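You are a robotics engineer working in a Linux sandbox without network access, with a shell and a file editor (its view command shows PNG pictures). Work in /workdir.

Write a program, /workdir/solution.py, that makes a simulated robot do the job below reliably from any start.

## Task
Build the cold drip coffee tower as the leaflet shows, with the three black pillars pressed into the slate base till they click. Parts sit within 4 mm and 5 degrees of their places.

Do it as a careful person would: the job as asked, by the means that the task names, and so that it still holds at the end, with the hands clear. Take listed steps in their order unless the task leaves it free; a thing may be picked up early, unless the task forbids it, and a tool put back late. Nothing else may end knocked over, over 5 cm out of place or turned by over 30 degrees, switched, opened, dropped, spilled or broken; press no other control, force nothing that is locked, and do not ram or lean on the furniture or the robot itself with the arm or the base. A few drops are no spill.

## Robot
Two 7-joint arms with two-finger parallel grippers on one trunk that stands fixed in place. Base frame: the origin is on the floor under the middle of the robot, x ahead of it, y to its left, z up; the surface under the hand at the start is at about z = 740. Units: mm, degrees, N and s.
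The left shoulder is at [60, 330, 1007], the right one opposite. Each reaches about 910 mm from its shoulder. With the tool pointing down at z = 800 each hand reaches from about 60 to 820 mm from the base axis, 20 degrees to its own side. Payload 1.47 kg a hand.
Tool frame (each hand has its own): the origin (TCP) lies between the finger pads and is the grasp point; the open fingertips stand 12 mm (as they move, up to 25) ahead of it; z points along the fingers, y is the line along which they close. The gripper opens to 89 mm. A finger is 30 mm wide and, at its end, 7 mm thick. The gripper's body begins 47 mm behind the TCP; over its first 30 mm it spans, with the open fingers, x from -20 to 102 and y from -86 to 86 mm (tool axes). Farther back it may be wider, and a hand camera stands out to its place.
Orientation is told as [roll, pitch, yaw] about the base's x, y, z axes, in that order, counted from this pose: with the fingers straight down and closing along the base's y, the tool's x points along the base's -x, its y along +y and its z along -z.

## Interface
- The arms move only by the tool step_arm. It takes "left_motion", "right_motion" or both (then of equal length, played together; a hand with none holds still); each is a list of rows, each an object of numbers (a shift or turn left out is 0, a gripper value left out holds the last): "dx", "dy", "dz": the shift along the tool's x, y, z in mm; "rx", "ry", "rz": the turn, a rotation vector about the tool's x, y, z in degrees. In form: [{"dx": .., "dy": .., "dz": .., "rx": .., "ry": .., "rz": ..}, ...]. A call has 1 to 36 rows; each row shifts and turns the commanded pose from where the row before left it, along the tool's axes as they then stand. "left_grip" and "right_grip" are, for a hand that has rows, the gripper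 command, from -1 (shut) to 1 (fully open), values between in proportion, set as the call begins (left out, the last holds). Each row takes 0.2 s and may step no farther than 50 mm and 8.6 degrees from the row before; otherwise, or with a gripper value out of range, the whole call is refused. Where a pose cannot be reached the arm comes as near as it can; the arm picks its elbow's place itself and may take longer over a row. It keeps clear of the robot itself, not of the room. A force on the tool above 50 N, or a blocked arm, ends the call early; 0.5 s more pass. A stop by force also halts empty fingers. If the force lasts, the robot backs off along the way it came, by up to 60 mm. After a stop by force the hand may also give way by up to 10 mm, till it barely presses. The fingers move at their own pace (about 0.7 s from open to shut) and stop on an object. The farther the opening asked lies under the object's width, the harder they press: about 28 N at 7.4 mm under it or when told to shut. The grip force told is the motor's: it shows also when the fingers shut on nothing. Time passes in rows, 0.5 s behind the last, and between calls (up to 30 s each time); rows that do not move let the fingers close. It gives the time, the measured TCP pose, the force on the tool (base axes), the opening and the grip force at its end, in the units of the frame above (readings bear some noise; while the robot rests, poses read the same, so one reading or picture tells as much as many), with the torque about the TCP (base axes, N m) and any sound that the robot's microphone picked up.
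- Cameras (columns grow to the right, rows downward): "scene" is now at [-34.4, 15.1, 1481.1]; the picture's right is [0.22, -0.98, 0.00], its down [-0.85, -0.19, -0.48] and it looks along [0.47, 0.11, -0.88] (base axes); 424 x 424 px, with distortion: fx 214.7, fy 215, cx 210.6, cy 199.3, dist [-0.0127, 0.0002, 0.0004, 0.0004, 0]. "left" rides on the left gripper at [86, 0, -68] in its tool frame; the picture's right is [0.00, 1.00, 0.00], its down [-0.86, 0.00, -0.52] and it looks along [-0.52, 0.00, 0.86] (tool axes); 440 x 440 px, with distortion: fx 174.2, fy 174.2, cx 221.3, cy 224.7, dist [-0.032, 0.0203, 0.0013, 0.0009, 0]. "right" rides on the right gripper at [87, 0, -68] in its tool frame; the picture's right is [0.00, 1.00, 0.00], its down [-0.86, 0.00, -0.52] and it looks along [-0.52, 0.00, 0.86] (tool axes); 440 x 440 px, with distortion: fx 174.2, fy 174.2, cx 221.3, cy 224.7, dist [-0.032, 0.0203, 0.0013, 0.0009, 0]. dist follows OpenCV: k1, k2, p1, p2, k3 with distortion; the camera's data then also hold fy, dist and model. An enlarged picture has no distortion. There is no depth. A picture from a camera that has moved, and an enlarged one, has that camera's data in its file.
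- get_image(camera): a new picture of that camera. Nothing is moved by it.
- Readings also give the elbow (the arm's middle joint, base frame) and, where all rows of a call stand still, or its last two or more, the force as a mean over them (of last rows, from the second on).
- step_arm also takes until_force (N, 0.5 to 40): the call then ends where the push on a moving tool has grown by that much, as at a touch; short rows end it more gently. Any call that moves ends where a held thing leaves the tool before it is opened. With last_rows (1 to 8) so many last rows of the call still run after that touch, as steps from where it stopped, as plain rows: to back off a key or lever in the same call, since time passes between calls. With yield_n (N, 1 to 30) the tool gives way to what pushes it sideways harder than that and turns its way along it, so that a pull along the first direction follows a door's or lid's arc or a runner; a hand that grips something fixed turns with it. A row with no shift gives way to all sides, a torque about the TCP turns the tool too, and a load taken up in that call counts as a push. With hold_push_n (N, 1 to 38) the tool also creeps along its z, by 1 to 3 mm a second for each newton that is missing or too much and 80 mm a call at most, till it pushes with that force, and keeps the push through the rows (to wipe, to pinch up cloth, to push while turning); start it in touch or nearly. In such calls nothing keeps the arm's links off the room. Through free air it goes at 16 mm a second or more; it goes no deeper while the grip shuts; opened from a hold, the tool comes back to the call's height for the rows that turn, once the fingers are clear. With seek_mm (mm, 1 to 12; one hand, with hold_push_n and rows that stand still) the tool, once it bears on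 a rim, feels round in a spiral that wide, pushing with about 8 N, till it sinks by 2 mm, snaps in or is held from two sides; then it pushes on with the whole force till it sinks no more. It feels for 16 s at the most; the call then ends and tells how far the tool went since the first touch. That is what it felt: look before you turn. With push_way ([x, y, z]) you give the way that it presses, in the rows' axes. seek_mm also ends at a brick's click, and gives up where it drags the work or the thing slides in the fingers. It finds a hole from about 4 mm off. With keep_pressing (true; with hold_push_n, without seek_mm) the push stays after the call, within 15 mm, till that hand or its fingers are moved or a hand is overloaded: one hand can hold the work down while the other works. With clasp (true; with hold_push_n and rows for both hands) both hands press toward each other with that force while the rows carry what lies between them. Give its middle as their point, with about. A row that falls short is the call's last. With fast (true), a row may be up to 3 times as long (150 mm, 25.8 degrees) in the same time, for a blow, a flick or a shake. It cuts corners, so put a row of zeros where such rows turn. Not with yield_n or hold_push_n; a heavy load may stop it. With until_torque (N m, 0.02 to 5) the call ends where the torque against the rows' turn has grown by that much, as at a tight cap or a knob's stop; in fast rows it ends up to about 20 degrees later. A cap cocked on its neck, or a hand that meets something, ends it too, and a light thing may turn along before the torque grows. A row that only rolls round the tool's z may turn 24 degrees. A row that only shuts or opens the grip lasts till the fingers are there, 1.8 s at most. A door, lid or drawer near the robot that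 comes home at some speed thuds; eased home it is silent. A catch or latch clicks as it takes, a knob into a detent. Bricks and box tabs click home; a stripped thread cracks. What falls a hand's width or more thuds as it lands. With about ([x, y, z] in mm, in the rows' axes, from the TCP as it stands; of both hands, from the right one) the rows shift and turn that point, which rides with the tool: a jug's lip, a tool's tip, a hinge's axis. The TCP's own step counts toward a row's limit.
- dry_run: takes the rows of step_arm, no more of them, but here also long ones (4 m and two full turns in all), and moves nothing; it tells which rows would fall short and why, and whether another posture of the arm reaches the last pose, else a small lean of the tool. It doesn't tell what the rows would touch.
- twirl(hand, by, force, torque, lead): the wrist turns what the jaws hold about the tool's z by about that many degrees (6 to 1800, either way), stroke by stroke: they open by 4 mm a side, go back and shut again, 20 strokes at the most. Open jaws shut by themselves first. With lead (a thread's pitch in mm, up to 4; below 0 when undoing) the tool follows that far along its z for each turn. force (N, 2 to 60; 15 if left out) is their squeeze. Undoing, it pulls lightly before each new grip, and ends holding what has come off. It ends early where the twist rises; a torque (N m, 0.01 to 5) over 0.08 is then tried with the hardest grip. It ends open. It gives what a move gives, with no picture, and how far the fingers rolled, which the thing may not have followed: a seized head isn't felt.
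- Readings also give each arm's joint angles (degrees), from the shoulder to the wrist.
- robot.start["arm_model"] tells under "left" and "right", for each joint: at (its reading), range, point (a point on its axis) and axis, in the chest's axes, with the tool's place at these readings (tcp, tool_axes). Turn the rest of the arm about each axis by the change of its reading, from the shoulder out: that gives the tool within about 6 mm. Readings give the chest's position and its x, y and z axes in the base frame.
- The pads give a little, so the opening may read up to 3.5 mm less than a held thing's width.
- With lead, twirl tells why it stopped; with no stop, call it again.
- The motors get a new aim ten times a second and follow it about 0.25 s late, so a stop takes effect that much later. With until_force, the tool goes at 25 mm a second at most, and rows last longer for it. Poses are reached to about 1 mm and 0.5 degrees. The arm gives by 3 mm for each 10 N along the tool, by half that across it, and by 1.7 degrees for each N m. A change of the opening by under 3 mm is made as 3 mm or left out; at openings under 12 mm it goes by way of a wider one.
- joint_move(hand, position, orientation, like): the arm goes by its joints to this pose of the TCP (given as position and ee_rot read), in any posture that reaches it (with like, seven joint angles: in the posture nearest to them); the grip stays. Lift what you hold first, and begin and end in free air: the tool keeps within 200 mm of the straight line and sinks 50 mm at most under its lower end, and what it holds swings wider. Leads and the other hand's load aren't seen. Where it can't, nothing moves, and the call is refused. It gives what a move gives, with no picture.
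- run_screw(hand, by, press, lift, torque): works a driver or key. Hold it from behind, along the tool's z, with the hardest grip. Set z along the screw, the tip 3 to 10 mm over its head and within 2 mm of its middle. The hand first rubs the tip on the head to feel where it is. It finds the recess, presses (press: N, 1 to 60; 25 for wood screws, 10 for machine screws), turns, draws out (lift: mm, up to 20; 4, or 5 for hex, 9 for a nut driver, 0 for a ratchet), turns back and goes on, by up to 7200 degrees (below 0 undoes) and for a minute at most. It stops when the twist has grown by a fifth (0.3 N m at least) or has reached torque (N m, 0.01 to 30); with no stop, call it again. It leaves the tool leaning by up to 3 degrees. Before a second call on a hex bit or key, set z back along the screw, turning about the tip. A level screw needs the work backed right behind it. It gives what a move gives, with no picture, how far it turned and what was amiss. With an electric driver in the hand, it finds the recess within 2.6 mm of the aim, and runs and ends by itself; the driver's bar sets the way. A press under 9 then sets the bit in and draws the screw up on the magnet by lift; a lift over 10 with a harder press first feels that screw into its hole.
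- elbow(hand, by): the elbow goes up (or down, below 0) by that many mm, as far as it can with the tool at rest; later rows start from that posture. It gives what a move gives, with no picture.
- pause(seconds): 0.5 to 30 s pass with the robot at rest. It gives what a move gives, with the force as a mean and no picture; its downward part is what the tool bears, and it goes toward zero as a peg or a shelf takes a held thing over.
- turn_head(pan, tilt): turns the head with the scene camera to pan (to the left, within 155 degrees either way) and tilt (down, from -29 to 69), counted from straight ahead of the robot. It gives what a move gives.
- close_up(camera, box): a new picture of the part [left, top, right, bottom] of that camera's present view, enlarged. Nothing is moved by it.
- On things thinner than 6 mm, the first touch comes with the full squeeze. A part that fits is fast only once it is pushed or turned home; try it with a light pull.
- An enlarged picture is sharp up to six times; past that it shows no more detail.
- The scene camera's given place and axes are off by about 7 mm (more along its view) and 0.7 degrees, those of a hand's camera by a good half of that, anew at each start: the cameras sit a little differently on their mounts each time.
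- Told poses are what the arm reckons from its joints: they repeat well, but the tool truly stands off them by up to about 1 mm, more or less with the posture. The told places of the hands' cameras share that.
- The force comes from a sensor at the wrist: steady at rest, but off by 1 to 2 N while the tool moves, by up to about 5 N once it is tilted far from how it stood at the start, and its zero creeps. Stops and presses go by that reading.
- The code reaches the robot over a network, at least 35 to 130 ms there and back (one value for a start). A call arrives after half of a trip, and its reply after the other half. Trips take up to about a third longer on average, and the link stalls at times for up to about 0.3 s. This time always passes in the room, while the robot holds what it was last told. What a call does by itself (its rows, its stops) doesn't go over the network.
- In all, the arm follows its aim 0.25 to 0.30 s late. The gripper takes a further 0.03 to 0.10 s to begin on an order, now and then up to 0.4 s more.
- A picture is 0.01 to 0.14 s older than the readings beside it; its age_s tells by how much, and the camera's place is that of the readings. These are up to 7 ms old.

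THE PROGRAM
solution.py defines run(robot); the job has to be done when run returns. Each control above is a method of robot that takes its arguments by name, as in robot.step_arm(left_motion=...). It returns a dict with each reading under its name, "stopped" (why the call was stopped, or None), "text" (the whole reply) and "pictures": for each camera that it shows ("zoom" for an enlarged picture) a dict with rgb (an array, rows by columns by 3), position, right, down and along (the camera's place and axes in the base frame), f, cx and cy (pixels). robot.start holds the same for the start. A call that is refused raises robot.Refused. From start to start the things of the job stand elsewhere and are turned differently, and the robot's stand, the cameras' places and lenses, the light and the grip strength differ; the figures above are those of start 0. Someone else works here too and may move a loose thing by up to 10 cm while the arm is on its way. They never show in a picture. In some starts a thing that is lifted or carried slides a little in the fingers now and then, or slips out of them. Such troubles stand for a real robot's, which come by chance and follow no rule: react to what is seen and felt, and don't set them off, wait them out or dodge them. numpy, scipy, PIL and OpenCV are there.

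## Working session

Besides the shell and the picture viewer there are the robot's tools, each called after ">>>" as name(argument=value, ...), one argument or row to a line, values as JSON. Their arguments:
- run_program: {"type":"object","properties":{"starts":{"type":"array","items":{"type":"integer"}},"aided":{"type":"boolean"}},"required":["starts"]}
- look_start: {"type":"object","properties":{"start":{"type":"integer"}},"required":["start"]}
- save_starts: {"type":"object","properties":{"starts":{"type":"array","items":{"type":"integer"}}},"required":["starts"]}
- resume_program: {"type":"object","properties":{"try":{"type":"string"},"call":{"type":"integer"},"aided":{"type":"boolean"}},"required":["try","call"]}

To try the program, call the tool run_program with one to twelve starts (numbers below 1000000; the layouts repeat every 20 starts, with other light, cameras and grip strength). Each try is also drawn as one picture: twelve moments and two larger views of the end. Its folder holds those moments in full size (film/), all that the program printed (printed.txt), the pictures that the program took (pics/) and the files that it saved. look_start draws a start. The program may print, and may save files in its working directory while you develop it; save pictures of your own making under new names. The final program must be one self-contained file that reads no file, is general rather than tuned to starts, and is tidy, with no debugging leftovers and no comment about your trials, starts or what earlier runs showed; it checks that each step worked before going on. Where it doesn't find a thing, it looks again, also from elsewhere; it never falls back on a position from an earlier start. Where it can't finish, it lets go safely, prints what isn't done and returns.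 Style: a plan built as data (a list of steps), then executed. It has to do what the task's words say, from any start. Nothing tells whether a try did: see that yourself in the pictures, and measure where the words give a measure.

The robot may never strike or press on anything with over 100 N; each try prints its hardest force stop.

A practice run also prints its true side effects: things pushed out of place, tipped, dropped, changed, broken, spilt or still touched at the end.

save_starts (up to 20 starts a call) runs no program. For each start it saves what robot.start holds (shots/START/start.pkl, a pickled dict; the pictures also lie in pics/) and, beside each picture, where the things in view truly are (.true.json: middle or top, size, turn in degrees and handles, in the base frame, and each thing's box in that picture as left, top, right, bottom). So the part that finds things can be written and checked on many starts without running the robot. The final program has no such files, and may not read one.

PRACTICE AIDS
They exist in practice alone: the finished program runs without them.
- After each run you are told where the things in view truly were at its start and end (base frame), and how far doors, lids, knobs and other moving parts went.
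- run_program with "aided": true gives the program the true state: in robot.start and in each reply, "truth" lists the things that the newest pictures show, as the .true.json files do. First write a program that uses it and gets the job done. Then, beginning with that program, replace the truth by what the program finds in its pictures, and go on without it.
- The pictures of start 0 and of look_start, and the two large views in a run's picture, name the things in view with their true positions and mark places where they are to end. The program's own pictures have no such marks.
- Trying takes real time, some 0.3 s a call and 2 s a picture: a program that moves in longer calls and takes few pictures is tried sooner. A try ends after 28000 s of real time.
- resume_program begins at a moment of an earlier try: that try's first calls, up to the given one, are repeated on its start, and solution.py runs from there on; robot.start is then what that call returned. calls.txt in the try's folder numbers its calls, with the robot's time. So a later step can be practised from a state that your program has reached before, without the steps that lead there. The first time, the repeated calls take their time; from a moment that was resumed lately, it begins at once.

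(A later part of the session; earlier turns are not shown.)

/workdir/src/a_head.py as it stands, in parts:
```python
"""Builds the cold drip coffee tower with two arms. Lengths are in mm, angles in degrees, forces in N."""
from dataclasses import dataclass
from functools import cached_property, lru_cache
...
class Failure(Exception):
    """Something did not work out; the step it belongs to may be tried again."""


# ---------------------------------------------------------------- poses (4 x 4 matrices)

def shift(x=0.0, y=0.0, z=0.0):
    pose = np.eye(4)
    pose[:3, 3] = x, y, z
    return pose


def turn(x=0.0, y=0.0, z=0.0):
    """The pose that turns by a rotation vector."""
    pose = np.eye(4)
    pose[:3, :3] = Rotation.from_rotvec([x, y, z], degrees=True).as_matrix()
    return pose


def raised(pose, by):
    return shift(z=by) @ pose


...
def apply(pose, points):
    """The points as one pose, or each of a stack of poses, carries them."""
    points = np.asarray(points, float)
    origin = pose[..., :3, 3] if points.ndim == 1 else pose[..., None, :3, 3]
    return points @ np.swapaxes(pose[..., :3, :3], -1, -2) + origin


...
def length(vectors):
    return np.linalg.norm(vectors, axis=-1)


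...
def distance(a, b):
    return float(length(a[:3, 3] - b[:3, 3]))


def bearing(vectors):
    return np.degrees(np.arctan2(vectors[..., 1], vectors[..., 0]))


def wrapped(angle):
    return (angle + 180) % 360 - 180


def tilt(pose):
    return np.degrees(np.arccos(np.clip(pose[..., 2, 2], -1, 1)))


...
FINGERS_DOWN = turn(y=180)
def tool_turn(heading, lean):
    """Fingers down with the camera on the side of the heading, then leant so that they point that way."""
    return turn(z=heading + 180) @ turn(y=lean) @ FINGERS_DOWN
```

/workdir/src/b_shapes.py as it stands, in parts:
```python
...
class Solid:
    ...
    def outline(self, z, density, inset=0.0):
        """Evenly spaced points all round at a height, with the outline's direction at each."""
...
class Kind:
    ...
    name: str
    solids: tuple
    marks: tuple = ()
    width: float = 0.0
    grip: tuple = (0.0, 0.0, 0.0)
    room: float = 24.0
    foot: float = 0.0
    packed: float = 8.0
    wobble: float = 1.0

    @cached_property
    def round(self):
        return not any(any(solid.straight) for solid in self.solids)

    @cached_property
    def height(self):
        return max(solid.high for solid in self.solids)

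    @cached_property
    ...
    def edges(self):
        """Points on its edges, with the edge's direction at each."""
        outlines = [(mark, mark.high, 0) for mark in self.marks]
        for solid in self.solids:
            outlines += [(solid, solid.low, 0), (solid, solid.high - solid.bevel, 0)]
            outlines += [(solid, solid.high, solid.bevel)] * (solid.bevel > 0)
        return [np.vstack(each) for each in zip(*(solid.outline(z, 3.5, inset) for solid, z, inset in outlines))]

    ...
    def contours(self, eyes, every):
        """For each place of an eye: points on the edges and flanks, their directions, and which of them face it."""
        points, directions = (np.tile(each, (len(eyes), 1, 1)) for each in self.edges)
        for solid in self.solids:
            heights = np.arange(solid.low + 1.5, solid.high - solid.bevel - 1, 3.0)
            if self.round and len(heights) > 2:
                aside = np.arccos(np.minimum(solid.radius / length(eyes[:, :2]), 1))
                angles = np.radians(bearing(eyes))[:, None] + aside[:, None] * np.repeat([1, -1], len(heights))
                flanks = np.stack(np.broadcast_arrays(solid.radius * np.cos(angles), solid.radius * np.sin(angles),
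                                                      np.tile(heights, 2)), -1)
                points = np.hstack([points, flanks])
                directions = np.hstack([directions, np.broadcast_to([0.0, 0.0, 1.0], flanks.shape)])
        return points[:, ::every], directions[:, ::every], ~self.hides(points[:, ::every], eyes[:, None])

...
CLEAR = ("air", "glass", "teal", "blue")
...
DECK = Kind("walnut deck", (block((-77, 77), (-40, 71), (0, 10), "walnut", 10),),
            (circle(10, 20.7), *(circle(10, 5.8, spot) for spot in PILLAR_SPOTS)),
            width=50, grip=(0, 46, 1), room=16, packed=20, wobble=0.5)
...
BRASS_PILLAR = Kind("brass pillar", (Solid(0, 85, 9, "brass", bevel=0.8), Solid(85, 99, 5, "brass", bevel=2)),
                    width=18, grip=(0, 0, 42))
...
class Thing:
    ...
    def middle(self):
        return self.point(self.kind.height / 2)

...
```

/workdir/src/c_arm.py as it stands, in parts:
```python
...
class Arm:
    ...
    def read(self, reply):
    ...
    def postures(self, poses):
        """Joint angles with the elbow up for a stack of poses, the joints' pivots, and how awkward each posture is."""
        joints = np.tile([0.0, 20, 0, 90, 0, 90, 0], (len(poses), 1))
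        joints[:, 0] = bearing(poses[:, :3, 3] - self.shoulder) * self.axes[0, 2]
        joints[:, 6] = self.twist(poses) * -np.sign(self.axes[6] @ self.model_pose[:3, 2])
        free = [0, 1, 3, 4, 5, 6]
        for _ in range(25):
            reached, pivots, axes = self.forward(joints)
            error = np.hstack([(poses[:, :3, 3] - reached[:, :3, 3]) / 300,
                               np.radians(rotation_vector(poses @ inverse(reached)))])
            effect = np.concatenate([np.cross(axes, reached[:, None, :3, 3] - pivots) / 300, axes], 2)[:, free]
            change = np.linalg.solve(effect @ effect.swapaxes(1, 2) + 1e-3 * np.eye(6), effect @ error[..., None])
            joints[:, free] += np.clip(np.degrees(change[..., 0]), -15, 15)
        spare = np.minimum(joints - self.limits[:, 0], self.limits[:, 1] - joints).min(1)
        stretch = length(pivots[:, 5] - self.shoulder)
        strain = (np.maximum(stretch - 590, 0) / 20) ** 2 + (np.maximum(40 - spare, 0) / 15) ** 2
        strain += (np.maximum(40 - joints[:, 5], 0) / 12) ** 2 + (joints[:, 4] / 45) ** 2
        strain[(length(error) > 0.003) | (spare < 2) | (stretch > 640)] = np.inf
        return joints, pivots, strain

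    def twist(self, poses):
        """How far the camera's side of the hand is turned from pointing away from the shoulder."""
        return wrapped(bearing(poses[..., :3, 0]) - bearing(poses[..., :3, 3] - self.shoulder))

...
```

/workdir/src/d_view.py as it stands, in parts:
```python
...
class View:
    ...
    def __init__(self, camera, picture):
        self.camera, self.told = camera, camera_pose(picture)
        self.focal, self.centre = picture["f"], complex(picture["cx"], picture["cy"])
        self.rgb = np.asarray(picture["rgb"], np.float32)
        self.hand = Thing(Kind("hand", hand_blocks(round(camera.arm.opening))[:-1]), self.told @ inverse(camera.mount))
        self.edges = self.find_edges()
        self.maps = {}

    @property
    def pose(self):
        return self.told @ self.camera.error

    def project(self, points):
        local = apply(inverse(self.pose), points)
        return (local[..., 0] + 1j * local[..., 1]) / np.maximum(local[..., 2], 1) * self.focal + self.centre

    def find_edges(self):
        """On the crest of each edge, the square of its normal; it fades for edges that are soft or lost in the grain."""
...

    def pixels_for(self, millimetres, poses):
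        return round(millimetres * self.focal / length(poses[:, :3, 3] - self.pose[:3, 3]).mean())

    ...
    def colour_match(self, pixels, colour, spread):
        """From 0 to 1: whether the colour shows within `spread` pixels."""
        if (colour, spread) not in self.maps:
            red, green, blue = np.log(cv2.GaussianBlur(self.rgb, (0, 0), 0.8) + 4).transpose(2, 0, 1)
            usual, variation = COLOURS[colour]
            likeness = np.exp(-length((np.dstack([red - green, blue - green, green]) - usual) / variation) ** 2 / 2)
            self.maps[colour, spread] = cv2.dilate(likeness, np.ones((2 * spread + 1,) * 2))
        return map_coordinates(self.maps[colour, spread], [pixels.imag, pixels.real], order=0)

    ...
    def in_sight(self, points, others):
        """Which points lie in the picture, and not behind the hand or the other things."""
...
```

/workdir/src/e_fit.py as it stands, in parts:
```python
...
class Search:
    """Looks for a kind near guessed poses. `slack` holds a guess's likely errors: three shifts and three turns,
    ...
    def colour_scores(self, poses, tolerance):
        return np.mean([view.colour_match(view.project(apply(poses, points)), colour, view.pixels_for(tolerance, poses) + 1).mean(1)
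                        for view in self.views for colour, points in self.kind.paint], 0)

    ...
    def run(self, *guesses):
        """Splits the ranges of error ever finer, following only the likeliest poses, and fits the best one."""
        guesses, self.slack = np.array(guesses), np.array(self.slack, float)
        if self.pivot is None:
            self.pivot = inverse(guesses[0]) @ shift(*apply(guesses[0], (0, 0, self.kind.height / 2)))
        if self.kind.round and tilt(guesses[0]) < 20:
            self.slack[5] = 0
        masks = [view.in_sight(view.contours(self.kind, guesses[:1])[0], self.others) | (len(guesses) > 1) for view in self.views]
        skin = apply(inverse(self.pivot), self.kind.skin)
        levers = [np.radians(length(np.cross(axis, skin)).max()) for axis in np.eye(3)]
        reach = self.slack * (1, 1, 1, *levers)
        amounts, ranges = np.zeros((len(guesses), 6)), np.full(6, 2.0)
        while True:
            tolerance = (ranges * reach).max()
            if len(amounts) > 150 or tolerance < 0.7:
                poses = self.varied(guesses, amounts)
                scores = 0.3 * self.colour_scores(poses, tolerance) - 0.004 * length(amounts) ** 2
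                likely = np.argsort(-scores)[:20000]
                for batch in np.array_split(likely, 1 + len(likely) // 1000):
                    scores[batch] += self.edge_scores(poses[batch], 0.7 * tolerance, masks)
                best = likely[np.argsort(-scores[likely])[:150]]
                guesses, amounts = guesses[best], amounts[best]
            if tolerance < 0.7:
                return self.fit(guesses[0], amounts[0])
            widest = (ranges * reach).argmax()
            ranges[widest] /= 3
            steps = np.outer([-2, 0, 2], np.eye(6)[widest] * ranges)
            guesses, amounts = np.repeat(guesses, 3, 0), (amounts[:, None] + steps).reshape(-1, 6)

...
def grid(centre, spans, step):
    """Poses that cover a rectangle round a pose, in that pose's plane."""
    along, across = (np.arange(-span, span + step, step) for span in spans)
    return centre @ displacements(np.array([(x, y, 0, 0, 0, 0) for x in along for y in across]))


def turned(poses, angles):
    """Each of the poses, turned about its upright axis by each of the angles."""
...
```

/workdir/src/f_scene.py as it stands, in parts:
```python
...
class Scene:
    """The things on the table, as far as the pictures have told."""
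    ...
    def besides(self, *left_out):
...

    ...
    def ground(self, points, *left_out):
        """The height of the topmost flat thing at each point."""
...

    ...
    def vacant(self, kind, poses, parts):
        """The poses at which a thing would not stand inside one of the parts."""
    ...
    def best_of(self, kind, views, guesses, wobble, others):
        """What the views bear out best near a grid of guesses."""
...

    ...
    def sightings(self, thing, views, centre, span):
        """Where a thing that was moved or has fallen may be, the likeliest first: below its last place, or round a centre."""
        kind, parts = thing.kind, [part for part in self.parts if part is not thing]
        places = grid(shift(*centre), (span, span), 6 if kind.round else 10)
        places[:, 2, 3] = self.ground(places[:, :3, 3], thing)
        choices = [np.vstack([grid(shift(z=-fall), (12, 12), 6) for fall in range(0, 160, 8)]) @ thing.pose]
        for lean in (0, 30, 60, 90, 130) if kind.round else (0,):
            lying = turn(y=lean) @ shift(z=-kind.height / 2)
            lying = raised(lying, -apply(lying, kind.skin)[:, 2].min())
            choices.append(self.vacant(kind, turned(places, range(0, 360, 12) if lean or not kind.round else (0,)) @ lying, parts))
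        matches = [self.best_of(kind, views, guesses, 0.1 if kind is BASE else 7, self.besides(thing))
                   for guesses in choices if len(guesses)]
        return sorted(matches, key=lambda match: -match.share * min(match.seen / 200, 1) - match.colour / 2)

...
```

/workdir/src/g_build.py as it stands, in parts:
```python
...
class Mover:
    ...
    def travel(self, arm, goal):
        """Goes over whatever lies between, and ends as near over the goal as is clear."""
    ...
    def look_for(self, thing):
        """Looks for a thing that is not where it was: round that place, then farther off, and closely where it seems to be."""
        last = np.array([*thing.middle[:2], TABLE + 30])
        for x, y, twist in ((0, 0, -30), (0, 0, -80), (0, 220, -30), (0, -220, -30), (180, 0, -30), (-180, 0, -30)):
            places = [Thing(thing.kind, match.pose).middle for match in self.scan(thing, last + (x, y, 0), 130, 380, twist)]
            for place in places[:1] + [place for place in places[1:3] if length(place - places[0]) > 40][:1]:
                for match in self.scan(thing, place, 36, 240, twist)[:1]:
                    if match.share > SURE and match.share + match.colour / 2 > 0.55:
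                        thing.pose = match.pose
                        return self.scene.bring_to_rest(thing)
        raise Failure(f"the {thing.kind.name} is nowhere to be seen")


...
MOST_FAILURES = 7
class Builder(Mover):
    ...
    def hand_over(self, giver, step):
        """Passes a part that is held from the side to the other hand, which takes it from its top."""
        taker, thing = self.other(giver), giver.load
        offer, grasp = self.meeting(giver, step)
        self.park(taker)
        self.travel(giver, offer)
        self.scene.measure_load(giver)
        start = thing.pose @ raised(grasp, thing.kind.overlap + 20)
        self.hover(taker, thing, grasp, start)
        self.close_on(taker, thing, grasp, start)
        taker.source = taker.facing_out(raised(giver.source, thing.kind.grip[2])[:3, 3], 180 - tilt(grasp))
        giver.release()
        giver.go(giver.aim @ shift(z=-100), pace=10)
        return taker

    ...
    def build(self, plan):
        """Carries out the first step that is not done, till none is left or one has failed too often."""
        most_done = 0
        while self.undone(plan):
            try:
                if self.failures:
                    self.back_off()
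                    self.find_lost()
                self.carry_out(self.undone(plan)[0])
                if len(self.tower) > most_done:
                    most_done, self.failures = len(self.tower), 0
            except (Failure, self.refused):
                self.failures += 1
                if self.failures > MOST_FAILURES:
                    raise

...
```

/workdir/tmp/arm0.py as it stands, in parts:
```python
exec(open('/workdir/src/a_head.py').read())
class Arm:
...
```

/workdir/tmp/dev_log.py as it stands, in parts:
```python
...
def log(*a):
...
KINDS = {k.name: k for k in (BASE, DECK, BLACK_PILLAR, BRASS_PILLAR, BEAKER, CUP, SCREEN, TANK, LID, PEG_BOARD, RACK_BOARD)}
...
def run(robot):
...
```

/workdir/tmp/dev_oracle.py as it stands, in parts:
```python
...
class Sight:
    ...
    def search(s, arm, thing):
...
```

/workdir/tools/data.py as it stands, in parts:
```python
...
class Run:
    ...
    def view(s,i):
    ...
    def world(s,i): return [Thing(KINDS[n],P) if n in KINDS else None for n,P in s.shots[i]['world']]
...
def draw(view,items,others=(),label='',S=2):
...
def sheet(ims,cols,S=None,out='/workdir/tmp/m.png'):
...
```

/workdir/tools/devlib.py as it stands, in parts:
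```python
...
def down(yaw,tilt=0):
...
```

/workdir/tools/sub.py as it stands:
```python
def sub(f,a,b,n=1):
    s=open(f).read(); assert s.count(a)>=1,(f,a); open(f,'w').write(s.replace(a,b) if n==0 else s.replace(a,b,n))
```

```bash
cd /workdir && cat > tools/shares.py <<'EOF'
"""shares and errors of close looks, by kind. shares.py RUNDIRS"""
import re,sys,numpy as np,collections
D=collections.defaultdict(list)
for r in sys.argv[1:]:
    go=False
    for l in open(r+'/log.txt'):
        if l.startswith('CARRY_OUT'): go=True
        m=re.match(r'\s+see\[(\d+)\] (.*) share ([\d.]+) n(\d+) (?:col ([\d.]+) )?moved \[(.*?)\] tilt ([\d.]+) (?:err \[(.*?)\] ttilt (\d+))?',l)
        if go and m:
            err=np.array([float(x) for x in m[8].split()]) if m[8] else np.full(3,99.)
            D[m[2]].append((float(m[3]),int(m[4]),float(m[5] or -1),np.linalg.norm(err[:2]),abs(err[2]),r.split('/')[-1]+':'+m[1]))
for k,v in D.items():
    s=np.array([x[:5] for x in v]); ok=s[:,3]<8
    print(f"{k:13s} n{len(v)} share p0/10/50 {np.percentile(s[ok,0],[0,10,50]).round(2)} xy err p50/100 {np.percentile(s[ok,3],[50,100]).round(1)} z {s[ok,4].max():.1f}", [(x[0],x[1],x[2],int(x[3]),x[5]) for x in sorted(v)[:3] if x[0]<0.42])
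EOF
python3 tools/shares.py runs/014_* runs/015_* runs/016_*
```

```text
glass beaker  n68 share p0/10/50 [0.24 0.32 0.51] xy err p50/100 [1.  7.1] z 33.8 [(0.05, 459, 0.11, 81, '015_start4:14'), (0.14, 459, 0.23, 57, '016_start15:14'), (0.24, 459, 0.45, 7, '015_start4:19')]
slate base    n78 share p0/10/50 [0.53 0.6  0.68] xy err p50/100 [1.  2.2] z 0.9 []
black pillar  n222 share p0/10/50 [0.   0.28 0.59] xy err p50/100 [1.1 7.6] z 35.4 [(0.0, 0, 0.05, 1, '016_start19:48'), (0.0, 0, 0.09, 0, '016_start19:48'), (0.0, 0, 0.11, 1, '014_start8:37')]
walnut deck   n50 share p0/10/50 [0.14 0.35 0.72] xy err p50/100 [0.9 1.9] z 30.4 [(0.14, 160, 0.68, 0, '015_start10:40'), (0.14, 163, 0.62, 1, '015_start10:40'), (0.21, 154, 0.61, 1, '015_start10:40')]
grounds cup   n29 share p0/10/50 [0.38 0.5  0.6 ] xy err p50/100 [1.  4.8] z 20.3 [(0.26, 237, 0.56, 8, '015_start10:44'), (0.29, 241, 0.43, 8, '015_start10:44'), (0.38, 240, 0.4, 4, '015_start10:44')]
drip screen   n24 share p0/10/50 [0.55 0.61 0.66] xy err p50/100 [0.7 1.7] z 0.5 [(0.04, 74, 0.0, 10365, '015_start10:62'), (0.05, 86, 0.06, 10310, '015_start10:73'), (0.05, 119, 0.0, 86, '014_start0:49')]
brass pillar  n62 share p0/10/50 [0.   0.31 0.6 ] xy err p50/100 [1.  3.1] z 21.8 [(0.0, 0, 0.1, 0, '014_start0:70'), (0.0, 0, 0.12, 1, '014_start3:64'), (0.0, 0, 0.14, 0, '014_start0:70')]
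water tank    n9 share p0/10/50 [0.48 0.5  0.6 ] xy err p50/100 [0.7 1.4] z 0.8 []
tank lid      n6 share p0/10/50 [0.6  0.6  0.62] xy err p50/100 [0.9 1.4] z 0.6 []
```

```bash
cd /workdir && sed -i "s/if go and m:/if go and m and not (stack and 'LOAD' in stack) and int(m[4])>25:/; s/    go=False/    go=False; stack=''/" tools/shares.py && python3 tools/shares.py runs/016_* | cut -c1-330; grep -h "see\[" runs/016_start15/log.txt runs/016_start19/log.txt | grep moved | grep -E "share 0\.([0-3]|4[0-2])" | cut -c1-140 | head -40
```

```text
glass beaker  n11 share p0/10/50 [0.49 0.54 0.64] xy err p50/100 [1.  2.2] z 0.6 [(0.14, 459, 0.23, 57, '016_start15:14')]
slate base    n27 share p0/10/50 [0.6  0.63 0.68] xy err p50/100 [1.2 2.2] z 0.6 []
black pillar  n41 share p0/10/50 [0.5  0.56 0.64] xy err p50/100 [1.  2.8] z 1.8 []
walnut deck   n10 share p0/10/50 [0.63 0.64 0.73] xy err p50/100 [0.8 1.8] z 1.0 []
grounds cup   n6 share p0/10/50 [0.49 0.5  0.56] xy err p50/100 [0.7 1.3] z 0.6 []
drip screen   n6 share p0/10/50 [0.55 0.59 0.64] xy err p50/100 [0.8 1.4] z 0.4 []
brass pillar  n18 share p0/10/50 [0.47 0.47 0.6 ] xy err p50/100 [1.2 1.9] z 0.7 []
water tank    n1 share p0/10/50 [0.62 0.62 0.62] xy err p50/100 [1.3 1.3] z 0.0 []
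    see[14] glass beaker share 0.14 n459 col 0.23 moved [ 3.5 -2.2  0.1] tilt 0.0 err [51.9 24.  -0.2] ttilt 0 0s
    see[61] black pillar share 0.00 n0 col 0.16 moved [0. 0. 0.] tilt 0.7 err [-1.4  0.9  1.1] ttilt 0 0s
    see[61] black pillar share 0.00 n0 col 0.22 moved [0. 0. 0.] tilt 0.4 err [-1.1  0.5 -0.4] ttilt 0 0s
    see[112] brass pillar share 0.00 n0 col 0.20 moved [0. 0. 0.] tilt 0.3 err [-1.3  0.1  0.7] ttilt 0 0s
    see[112] brass pillar share 0.00 n0 col 0.26 moved [0. 0. 0.] tilt 0.1 err [-1.   0.3 -0.4] ttilt 0 0s
    see[48] black pillar share 0.00 n0 col 0.09 moved [0. 0. 0.] tilt 0.3 err [-0.5  0.6  0.2] ttilt 0 0s
    see[48] black pillar share 0.00 n0 col 0.05 moved [0. 0. 0.] tilt 0.8 err [-1.  -0.1  0.5] ttilt 1 0s
```

```bash
cd /workdir && cat > tmp/e.py <<'EOF'
exec(open('tools/sub.py').read())
sub('src/a_head.py','''    """Something did not work out; the step it belongs to may be tried again."""
''','''    """Something did not work out; the step it belongs to may be tried again."""


class Gone(Failure):
    """A thing is nowhere on the table, so it is no use trying again."""
''')
sub('src/a_head.py','''    return turn(z=heading + 180) @ turn(y=lean) @ FINGERS_DOWN
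''','''    return turn(z=heading + 180) @ turn(y=lean) @ FINGERS_DOWN


def heading_of(tools):
    """Where the camera's side of the hand points once the fingers are swung straight down."""
    return np.degrees(np.arctan2(tools[..., 1, 0] + tools[..., 0, 1], tools[..., 0, 0] - tools[..., 1, 1]))
''')
sub('src/c_arm.py','wrapped(bearing(poses[..., :3, 0]) - bearing','wrapped(heading_of(poses) - bearing')
sub('src/c_arm.py','(stretch > 640)] = np.inf','(stretch > 640) | (poses[:, 0, 3] < 240)] = np.inf')
sub('src/f_scene.py','''            choices.append(self.vacant(kind, turned(places, range(0, 360, 12) if lean or not kind.round else (0,)) @ lying, parts))
''','''            guesses = turned(places, range(0, 360, 12) if lean or not kind.round else (0,)) @ lying
            choices.append(self.vacant(kind, guesses, parts) if lean < 45 else guesses)
''')
sub('src/g_build.py','''        for x, y, twist in ((0, 0, -30), (0, 0, -80), (0, 220, -30), (0, -220, -30), (180, 0, -30), (-180, 0, -30)):
''','''        for (x, y), twist in product(((0, 0), (0, 220), (0, -220), (180, 0), (-180, 0)), (-30, -80)):
''')
sub('src/g_build.py','match.colour / 2 > 0.55','match.colour / 2 > 0.62')
sub('src/g_build.py','raise Failure(f"the {thing.kind.name} is nowhere','raise Gone(f"the {thing.kind.name} is nowhere')
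sub('src/g_build.py','''        self.travel(giver, offer)
''','''        self.travel(giver, shift(*offer[:3, 3]) @ tool_turn(heading_of(offer), 0))
        self.travel(giver, offer)
''')
sub('src/g_build.py','''            except (Failure, self.refused):
                self.failures += 1
                if self.failures > MOST_FAILURES:
''','''            except (Failure, self.refused) as failure:
                self.failures += 1
                if self.failures > MOST_FAILURES or isinstance(failure, Gone):
''')
EOF
python3 tmp/e.py && cat > tmp/v2.py <<'EOF'
exec(open('tools/data.py').read())
R=Run('016_start19')
for pair,span in (((74,75),130),((76,77),36),((78,79),36)):
    views=[R.view(i) for i in pair]; W=R.world(pair[0]); S=Scene(); S.base=W[0]; S.boards=W[1:3]; S.parts=W[3:]
    t=min((p for p in S.parts if p.kind is BRASS_PILLAR),key=lambda p:length(p.middle-(575,-108,850)))
    c=np.array([*t.middle[:2],770]) if span>50 else np.array([480,-104,780.])
    t0=time.time(); ms=S.sightings(t,views,c,span)
    print(pair,[(round(m.share,2),round(m.colour,2),Thing(t.kind,m.pose).middle.round(),round(float(tilt(m.pose)))) for m in ms[:3]],round(time.time()-t0))
EOF
python3 tmp/v2.py; (timeout 500 python3 tools/mock.py fall 3 14 19 > tmp/mock1.txt &  timeout 500 python3 tools/mock.py fall 7 10 15 > tmp/mock2.txt; wait); cat tmp/mock1.txt tmp/mock2.txt | cut -c1-600
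```

```text
(74, 75) [(np.float64(0.36), np.float64(0.39), array([ 483., -107.,  795.]), 13), (np.float64(0.32), np.float64(0.43), array([ 446., -125.,  755.]), 99), (np.float64(0.39), np.float64(0.24), array([472., -78., 769.]), 142)] 13
(76, 77) [(np.float64(0.3), np.float64(0.58), array([475., -91., 783.]), 134), (np.float64(0.22), np.float64(0.65), array([ 490., -117.,  795.]), 27), (np.float64(0.24), np.float64(0.6), array([479., -97., 781.]), 49)] 8
(78, 79) [(np.float64(0.32), np.float64(0.53), array([ 484., -116.,  781.]), 133), (np.float64(0.2), np.float64(0.61), array([ 490., -122.,  797.]), 15), (np.float64(0.27), np.float64(0.43), array([ 456., -140.,  758.]), 87)] 9
3 NOGRASP bea:r12 pil:l90 pil:r0 pil:l90 pil:r12 pil:l105 pil:r0 dec:l0 NOGRASP cup:r12 NOGRASP scr:r12 pil:r90 pil:l12 pil:r90 pil:l0 pil:r75 pil:l0 dec:l0 tan:r90 tan:l12 lid:r120 lid:l12 t=790 stretch=617 j5=74 j6=27 j7=168 cpu147 []
14 NOGRASP bea:r0 pil:l90 pil:r0 pil:l90 pil:r0 pil:l90 pil:r0 dec:l0 cup:r90 cup:l0 scr:r120 scr:l0 pil:r90 pil:l0 pil:r0 pil:r75 pil:l0 dec:l0 NOGRASP tan:r0 lid:r120 lid:l0 t=802 stretch=605 j5=80 j6=22 j7=165 cpu158 []
19 bea:r105 bea:l0 pil:l90 pil:r0 pil:l90 pil:r0 pil:l90 pil:r12 dec:l0 cup:r90 cup:l0 scr:r120 scr:l0 pil:r105 pil:l0 pil:r120 pil:l0 pil:r90 pil:l0 dec:l0 tan:r90 tan:l0 lid:r105 lid:l12 t=864 stretch=649 j5=83 j6=27 j7=163 cpu152 [('first brass pillar', 'right', [491.0, -46.0, 1081.0], [11.0, 65.0, 0.0, 40.0, 81.0, 146.0, 93.0]), ('first brass pillar', 'right', [490.0, -52.0, 1081.0], [10.0, 66.0, 0.0, 37.0, 80.0, 146.0, 93.0])]
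7 bea:r90 bea:l0 pil:l75 pil:r22 pil:l90 pil:r22 pil:l90 pil:r12 dec:l0 cup:r90 cup:l0 scr:r120 scr:l0 pil:r90 pil:l0 pil:r75 pil:l0 pil:r105 pil:l0 dec:l0 tan:r90 tan:l0 lid:r120 lid:l0 t=896 stretch=639 j5=80 j6=26 j7=170 cpu142 []
10 NOGRASP bea:r12 pil:l105 pil:r0 pil:l105 pil:r22 pil:l90 pil:r22 dec:l0 cup:r75 cup:l0 scr:r120 scr:l0 pil:r90 pil:l0 pil:r90 pil:l0 pil:r90 pil:l0 dec:l0 NOGRASP tan:r22 lid:r120 lid:l12 t=822 stretch=645 j5=80 j6=30 j7=166 cpu162 [('second brass pillar', 'left', [524.0, 90.0, 1072.0], [22.0, 40.0, 0.0, 41.0, 10.0, 123.0, -17.0])]
15 bea:r75 bea:l0 pil:l90 pil:r32 pil:l0 pil:l90 pil:r12 dec:l0 cup:r75 cup:l0 scr:r120 scr:l0 pil:r105 pil:l12 pil:r90 pil:l0 NOGRASP pil:r12 dec:l0 tan:r90 tan:l0 lid:r120 lid:l12 t=826 stretch=624 j5=80 j6=25 j7=158 cpu172 []
```

```bash
cd /workdir && grep -n "Gone\|heading_of\|lean < 45" src/*.py | cut -c1-140 && cat > tmp/v3.py <<'EOF'
exec(open('tools/data.py').read())
R=Run('016_start19')
ims=[]
for pair in ((74,75),(76,77)):
    views=[R.view(i) for i in pair]; W=R.world(pair[0]); S=Scene(); S.base=W[0]; S.boards=W[1:3]; S.parts=W[3:]
    t=min((p for p in S.parts if p.kind is BRASS_PILLAR),key=lambda p:length(p.middle-(575,-108,850)))
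    tr=[x for x in R.shots[pair[1]]['truth'] if x['name']=='brass pillar' and x['tilt']>45][0]; print(tr)
    G=turned(shift(*tr['centre'])[None],range(0,360,6))@turn(y=90)@shift(z=-49.5)
    m=Search(t.kind,views,(1.5,1.5,1,1,1,2),S.besides(t)).run(*G)
    print(m.share,m.seen,m.colour,Thing(t.kind,m.pose).middle,tilt(m.pose), 'ground',S.ground(np.array([tr['centre']],float),t))
    ims+=[draw(v,[(t.kind,m.pose)],S.besides(t)) for v in views]
sheet(ims,2,600)
EOF
python3 tmp/v3.py
```

```text
src/a_head.py:17:class Gone(Failure):
src/a_head.py:106:def heading_of(tools):
src/c_arm.py:76:        return wrapped(heading_of(poses) - bearing(poses[..., :3, 3] - self.shoulder))
src/f_scene.py:121:            choices.append(self.vacant(kind, guesses, parts) if lean < 45 else guesses)
src/g_build.py:113:        raise Gone(f"the {thing.kind.name} is nowhere to be seen")
src/g_build.py:281:        self.travel(giver, shift(*offer[:3, 3]) @ tool_turn(heading_of(offer), 0))
src/g_build.py:435:                if self.failures > MOST_FAILURES or isinstance(failure, Gone):
{'name': 'brass pillar', 'centre': [476.0, -97.0, 757.0], 'size': [18.0, 18.0, 99.0], 'yaw': -148.0, 'tilt': 90, 'foot_top_z': [744.0, 770.0]}
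0.2686953963737626 288 0.39645981225668675 [476.59 -96.82 756.67] 89.97241346965332 ground [748.]
{'name': 'brass pillar', 'centre': [476.0, -97.0, 757.0], 'size': [18.0, 18.0, 99.0], 'yaw': -148.0, 'tilt': 90, 'foot_top_z': [744.0, 770.0]}
0.4249356885464808 298 0.564985891663245 [476.36 -96.53 757.06] 89.95139764589138 ground [748.]
```

View /workdir/tmp/m.png

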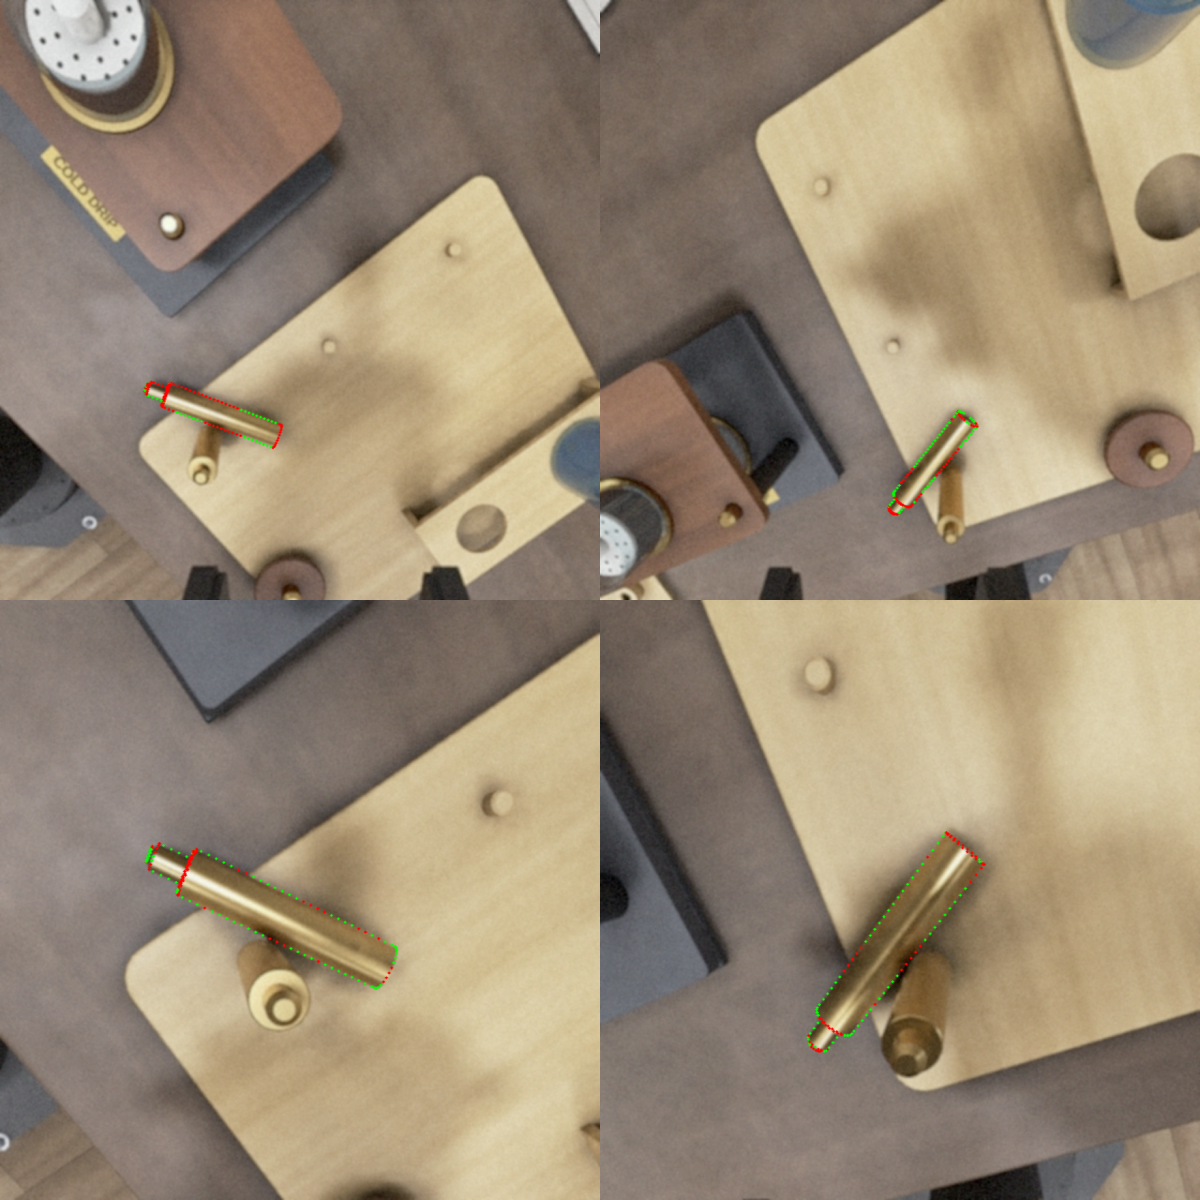

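```bash
cd /workdir && cat > tmp/e.py <<'EOF'
exec(open('tools/sub.py').read())
sub('src/d_view.py','''        self.edges = self.find_edges()
        self.maps = {}
''','''        self.edges = self.find_edges()
        self.maps, self.unexplained = {}, np.ones(self.edges.shape, np.float32)
''')
sub('src/d_view.py','''    def pixels_for(self''','''    def leave_out(self, things):
        """Blanks the small solid things that are known, so that they are not taken for another."""
        for thing in things:
            for solid in thing.kind.solids if thing.kind.round else ():
                rims = apply(thing.pose, np.vstack([solid.outline(z, 2, -1.5)[0] for z in (solid.low - 1.5, solid.high + 1.5)]))
                if solid.colour not in CLEAR and self.in_sight(rims, []).any():
                    corners = self.project(rims)
                    cv2.fillConvexPoly(self.unexplained, cv2.convexHull(np.int32(np.c_[corners.real, corners.imag].round())), 0)
        self.edges, self.maps = self.edges * self.unexplained, {}

    def pixels_for(self''')
sub('src/d_view.py','cv2.dilate(likeness, np','cv2.dilate(likeness * self.unexplained, np')
sub('src/f_scene.py','''        places = grid(shift(*centre), (span, span), 6 if kind.round else 10)
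''','''        for view in views:
            view.leave_out(parts)
        places = grid(shift(*centre), (span, span), 6 if kind.round else 10)
''')
EOF
python3 tmp/e.py; cat > tmp/v4.py <<'EOF'
"""regression for sightings on recorded look_for pairs"""
exec(open('tools/data.py').read())
import re
CASES={'a':[('016_start19',(75,77,79,81,83,59,61,17,19)),('016_start18',(17,19,148,115,160))],'b':[('016_start15',(16,18,27,29,55,57,72,74,83,85,106,108,190,284)),('016_start14',(64,260))]}[sys.argv[1]]
for name,idx in CASES:
    R=Run(name); L=open(f'/workdir/runs/{name}/log.txt').read()
    for i in idx:
        kind=KINDS[re.search(rf'see\[{i}\] (.*?) share',L)[1]]
        views=[R.view(i-1),R.view(i)]; W=R.world(i); S=Scene(); S.base=W[0]; S.boards=W[1:3]; S.parts=W[3:]
        T=[x for h in R.shots[i-1:i+3] for x in h['truth'] if x['name']==kind.name]
        mid=lambda k,P: apply(P,(0,15.5*(k is DECK),k.height/2))
        t=max((p for p in S.parts if p.kind is kind),key=lambda p:min([length(mid(kind,p.pose)-x['centre']) for x in T]+[999]))
        v=views[0]; z=complex(len(v.rgb)/2,len(v.rgb)/2); d=v.pose[:3,:3]@[((z-v.centre)/v.focal).real,((z-v.centre)/v.focal).imag,1]
        span=130 if distance(v.pose,shift(*v.pose[:2,3],770))>300 else 36
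        T2=[x for x in T if min([length(mid(kind,p.pose)-x['centre']) for p in S.parts if p is not t and p.kind is kind]+[99])>10]
        c=v.pose[:3,3]+d*(770-v.pose[2,3])/d[2]
        if span==36 and T2 and length((c-T2[0]['centre'])[:2])<70: c=np.array(T2[0]['centre'])+(11,-8,0)
        t0=time.time(); ms=S.sightings(t,views,c,span)
        print(name[4:],i,kind.name,span,[(round(float(m.share),2),round(float(m.colour),2),int(min([length(mid(kind,m.pose)-x['centre']) for x in T2]+[999])),round(float(tilt(m.pose)))) for m in ms[:3]],round(time.time()-t0),flush=True)
EOF
(python3 tmp/v4.py a > tmp/o1.txt 2>&1 & python3 tmp/v4.py b > tmp/o2.txt 2>&1; wait); cat tmp/o1.txt tmp/o2.txt
```

```text
start19 75 brass pillar 130 [(0.26, 0.55, 56, 13), (0.33, 0.32, 37, 29), (0.31, 0.36, 23, 49)] 17
start19 77 brass pillar 36 [(0.24, 0.69, 46, 24), (0.24, 0.6, 50, 10), (0.22, 0.59, 22, 55)] 9
start19 79 brass pillar 36 [(0.37, 0.45, 16, 91), (0.36, 0.44, 32, 137), (0.19, 0.6, 45, 29)] 8
start19 81 brass pillar 130 [(0.41, 0.42, 33, 139), (0.3, 0.49, 47, 13), (0.32, 0.43, 43, 33)] 15
start19 83 brass pillar 36 [(0.24, 0.51, 15, 86), (0.26, 0.45, 33, 135), (0.18, 0.57, 42, 30)] 10
start19 59 drip screen 130 [(0.3, 0.8, 24, 64), (0.18, 0.83, 25, 26), (0.23, 0.71, 25, 76)] 10
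start19 61 drip screen 36 [(0.55, 0.91, 1, 0), (0.33, 0.9, 4, 19), (0.28, 0.84, 3, 134)] 5
start19 17 glass beaker 130 [(0.46, 0.62, 2, 1), (0.46, 0.61, 1, 1), (0.4, 0.57, 11, 20)] 9
start19 19 glass beaker 36 [(0.5, 0.73, 1, 1), (0.5, 0.72, 1, 0), (0.34, 0.7, 9, 21)] 6
start18 17 glass beaker 130 [(0.6, 0.73, 2, 1), (0.58, 0.74, 1, 1), (0.39, 0.75, 10, 18)] 9
start18 19 glass beaker 36 [(0.64, 0.69, 0, 0), (0.59, 0.72, 1, 3), (0.39, 0.73, 10, 17)] 7
start18 148 black pillar 130 [(0.47, 0.24, 762, 2), (0.2, 0.43, 806, 14), (0.33, 0.07, 837, 26)] 24
start18 115 black pillar 130 [(0.47, 0.23, 760, 2), (0.16, 0.44, 806, 14), (0.3, 0.15, 834, 96)] 24
start18 160 black pillar 130 [(0.33, 0.23, 824, 136), (0.28, 0.27, 802, 101), (0.3, 0.21, 796, 10)] 24
start15 16 glass beaker 130 [(0.53, 0.64, 3, 1), (0.5, 0.62, 9, 17), (0.23, 0.65, 77, 144)] 11
start15 18 glass beaker 36 [(0.57, 0.7, 1, 0), (0.37, 0.72, 9, 17), (0.2, 0.56, 19, 47)] 7
start15 27 black pillar 130 [(0.31, 0.47, 27, 88), (0.34, 0.39, 33, 66), (0.31, 0.37, 39, 133)] 24
start15 29 black pillar 36 [(0.39, 0.66, 3, 81), (0.24, 0.66, 32, 120), (0.22, 0.48, 31, 59)] 16
start15 55 walnut deck 130 [(0.71, 0.73, 1, 0), (0.71, 0.73, 1, 1)] 4
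start15 57 walnut deck 36 [(0.75, 0.83, 1, 0), (0.75, 0.83, 1, 0)] 2
start15 72 drip screen 130 [(0.56, 0.9, 1, 0), (0.56, 0.89, 1, 0), (0.33, 0.84, 4, 26)] 9
start15 74 drip screen 130 [(0.53, 0.9, 2, 0), (0.53, 0.89, 2, 0), (0.3, 0.8, 5, 20)] 9
start15 83 brass pillar 130 [(0.48, 0.57, 2, 0), (0.48, 0.55, 1, 0), (0.29, 0.56, 14, 19)] 14
start15 85 brass pillar 130 [(0.49, 0.48, 2, 0), (0.45, 0.5, 8, 11), (0.32, 0.47, 16, 17)] 16
start15 106 walnut deck 130 [(0.71, 0.73, 0, 1), (0.7, 0.73, 0, 0)] 3
start15 108 walnut deck 36 [(0.76, 0.77, 0, 0), (0.75, 0.77, 0, 0)] 2
start15 190 water tank 130 [(0.34, 0.06, 776, 74), (0.21, 0.17, 775, 92), (0.15, 0.04, 813, 120)] 18
start15 284 water tank 130 [(0.43, 0.14, 929, 60), (0.32, 0.06, 961, 119), (0.28, 0.07, 942, 97)] 17
start14 64 black pillar 130 [(0.3, 0.39, 880, 131), (0.28, 0.39, 877, 52), (0.3, 0.3, 910, 28)] 23
start14 260 black pillar 130 [(0.3, 0.4, 880, 136), (0.28, 0.4, 876, 49), (0.31, 0.3, 910, 28)] 20
```

```bash
cd /workdir && cat > tmp/v5.py <<'EOF'
exec(open('tools/data.py').read())
R=Run('016_start19')
pair=(76,77)
views=[R.view(i) for i in pair]; W=R.world(pair[0]); S=Scene(); S.base=W[0]; S.boards=W[1:3]; S.parts=W[3:]
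t=min((p for p in S.parts if p.kind is BRASS_PILLAR),key=lambda p:length(p.middle-(575,-108,850))); kind=t.kind
G=turned(shift(476,-97,757)[None],range(0,360,6))@turn(y=90)@shift(z=-49.5)
TP=Search(t.kind,views,(1.5,1.5,1,1,1,2),S.besides(t)).run(*G).pose
ends=lambda P:apply(P,[(0,0,0),(0,0,99)])
es=Search.edge_scores
def es2(s,poses,tol,masks):
    r=es(s,poses,tol,masks); e=length(ends(poses)-ends(TP)).max(-1); c=s.colour_scores(poses,tol/.7); k=e.argmin(); b=(r+.3*c).argmax()
    print(f'tol {tol:.1f} n{len(poses)} nearest {e[k]:.1f} edge {r[k]:.2f} col {c[k]:.2f} | best err {e[b]:.0f} edge {r[b]:.2f} col {c[b]:.2f} | true {es(s,TP[None],tol,masks)[0]:.2f}')
    return r
Search.edge_scores=es2
for v in views: v.leave_out([p for p in S.parts if p is not t])
places=grid(shift(487,-105,757),(36,36),6); places[:,2,3]=S.ground(places[:,:3,3],t)
lying=turn(y=90)@shift(z=-kind.height/2); lying=raised(lying,-apply(lying,kind.skin)[:,2].min())
m=S.best_of(kind,views,turned(places,range(0,360,12))@lying,7,S.besides(t)); print(m.share,m.colour,Thing(kind,m.pose).middle)
EOF
python3 tmp/v5.py
```

```text
tol 8.6 n845 nearest 4.1 edge 0.01 col 0.90 | best err 48 edge 0.39 col 0.67 | true 0.02
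tol 8.6 n845 nearest 20.1 edge 0.09 col 0.62 | best err 89 edge 0.43 col 0.58 | true 0.02
tol 8.6 n845 nearest 24.2 edge 0.02 col 0.52 | best err 89 edge 0.46 col 0.53 | true 0.02
tol 8.6 n845 nearest 25.6 edge 0.27 col 0.47 | best err 89 edge 0.49 col 0.49 | true 0.02
tol 8.6 n845 nearest 24.1 edge 0.11 col 0.45 | best err 97 edge 0.58 col 0.43 | true 0.02
tol 8.6 n845 nearest 28.1 edge 0.25 col 0.35 | best err 103 edge 0.57 col 0.39 | true 0.02
tol 4.5 n450 nearest 29.4 edge 0.28 col 0.53 | best err 97 edge 0.54 col 0.39 | true 0.14
tol 3.7 n450 nearest 29.4 edge 0.25 col 0.50 | best err 98 edge 0.50 col 0.38 | true 0.16
tol 2.9 n450 nearest 83.6 edge 0.30 col 0.42 | best err 99 edge 0.50 col 0.37 | true 0.22
tol 2.1 n450 nearest 86.5 edge 0.32 col 0.42 | best err 91 edge 0.44 col 0.43 | true 0.25
tol 2.1 n450 nearest 84.7 edge 0.35 col 0.40 | best err 92 edge 0.47 col 0.43 | true 0.25
tol 1.5 n450 nearest 86.2 edge 0.36 col 0.42 | best err 96 edge 0.44 col 0.42 | true 0.31
tol 1.5 n450 nearest 87.9 edge 0.38 col 0.42 | best err 96 edge 0.46 col 0.42 | true 0.31
tol 1.2 n450 nearest 89.0 edge 0.32 col 0.42 | best err 95 edge 0.37 col 0.39 | true 0.36
tol 1.0 n450 nearest 88.7 edge 0.29 col 0.40 | best err 91 edge 0.33 col 0.42 | true 0.37
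tol 0.7 n450 nearest 89.9 edge 0.16 col 0.42 | best err 91 edge 0.19 col 0.42 | true 0.37
tol 0.7 n450 nearest 89.4 edge 0.16 col 0.41 | best err 92 edge 0.20 col 0.41 | true 0.37
tol 0.5 n450 nearest 89.8 edge 0.16 col 0.40 | best err 92 edge 0.20 col 0.41 | true 0.37
tol 0.5 n450 nearest 90.5 edge 0.20 col 0.41 | best err 92 edge 0.21 col 0.41 | true 0.37
tol 0.4 n450 nearest 91.3 edge 0.19 col 0.41 | best err 92 edge 0.21 col 0.41 | true 0.37
0.25055996735588204 0.4011393089858129 [ 456.31 -141.54  757.36]
```

```bash
cd /workdir && cat > tmp/e.py <<'EOF'
exec(open('tools/sub.py').read())
sub('src/a_head.py','from dataclasses import dataclass','from dataclasses import dataclass, replace')
sub('src/b_shapes.py','''    wobble: float = 1.0
''','''    wobble: float = 1.0
    flank_step: float = 3.0
''')
sub('src/b_shapes.py','solid.high - solid.bevel - 1, 3.0)','solid.high - solid.bevel - 1, self.flank_step)')
sub('src/b_shapes.py','len(heights) > 2:','len(heights) * self.flank_step > 6:')
sub('src/e_fit.py','''            self.slack[5] = 0
''','''            self.slack[5] = 0
        if 45 < tilt(guesses[0]) < 125:
            self.kind = replace(self.kind, flank_step=self.kind.radius / 11)
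''')
EOF
python3 tmp/e.py; python3 tmp/v5.py | tail -22 | awk 'NR%3==1'; (python3 tmp/v4.py a > tmp/o1.txt 2>&1 & python3 tmp/v4.py b > tmp/o2.txt 2>&1; wait); cat tmp/o1.txt tmp/o2.txt | grep -E "pillar|tank"
```

```text
tol 8.6 n845 nearest 4.1 edge 0.52 col 0.90 | best err 108 edge 0.57 col 0.93 | true 0.53
tol 8.6 n845 nearest 25.6 edge 0.36 col 0.47 | best err 51 edge 0.44 col 0.51 | true 0.53
tol 4.5 n450 nearest 4.1 edge 0.52 col 0.85 | best err 9 edge 0.62 col 0.84 | true 0.57
tol 2.1 n450 nearest 4.1 edge 0.32 col 0.78 | best err 16 edge 0.55 col 0.78 | true 0.54
tol 1.5 n450 nearest 2.7 edge 0.42 col 0.75 | best err 15 edge 0.54 col 0.74 | true 0.53
tol 0.7 n450 nearest 2.7 edge 0.24 col 0.70 | best err 17 edge 0.33 col 0.73 | true 0.46
tol 0.5 n450 nearest 3.9 edge 0.44 col 0.69 | best err 4 edge 0.44 col 0.69 | true 0.46
start19 75 brass pillar 130 [(0.43, 0.37, 22, 49), (0.44, 0.31, 4, 95), (0.26, 0.55, 56, 13)] 24
start19 77 brass pillar 36 [(0.48, 0.57, 0, 91), (0.24, 0.69, 46, 24), (0.29, 0.56, 18, 52)] 13
start19 79 brass pillar 36 [(0.52, 0.49, 1, 88), (0.38, 0.44, 19, 55), (0.36, 0.44, 32, 137)] 13
start19 81 brass pillar 130 [(0.41, 0.42, 33, 139), (0.42, 0.38, 26, 51), (0.44, 0.31, 4, 91)] 22
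start19 83 brass pillar 36 [(0.33, 0.49, 4, 80), (0.26, 0.46, 21, 62), (0.26, 0.45, 33, 135)] 12
start18 148 black pillar 130 [(0.47, 0.24, 762, 2), (0.2, 0.43, 806, 14), (0.33, 0.16, 823, 72)] 36
start18 115 black pillar 130 [(0.47, 0.23, 760, 2), (0.37, 0.09, 839, 60), (0.16, 0.44, 806, 14)] 38
start18 160 black pillar 130 [(0.4, 0.11, 821, 49), (0.33, 0.23, 824, 136), (0.3, 0.21, 796, 10)] 38
start15 27 black pillar 130 [(0.45, 0.59, 2, 86), (0.37, 0.45, 25, 59), (0.31, 0.37, 39, 133)] 38
start15 29 black pillar 36 [(0.47, 0.66, 2, 83), (0.35, 0.5, 16, 61), (0.24, 0.66, 32, 120)] 22
start15 83 brass pillar 130 [(0.48, 0.57, 2, 0), (0.48, 0.55, 1, 0), (0.29, 0.56, 14, 19)] 22
start15 85 brass pillar 130 [(0.49, 0.48, 2, 0), (0.45, 0.5, 8, 11), (0.32, 0.47, 16, 17)] 22
start15 190 water tank 130 [(0.34, 0.06, 775, 74), (0.2, 0.17, 775, 92), (0.15, 0.04, 813, 120)] 22
start15 284 water tank 130 [(0.43, 0.14, 929, 60), (0.32, 0.06, 961, 119), (0.28, 0.07, 942, 96)] 21
start14 64 black pillar 130 [(0.41, 0.4, 876, 49), (0.38, 0.42, 866, 103), (0.3, 0.39, 880, 131)] 39
start14 260 black pillar 130 [(0.41, 0.4, 875, 48), (0.31, 0.41, 863, 78), (0.3, 0.4, 880, 136)] 38
```

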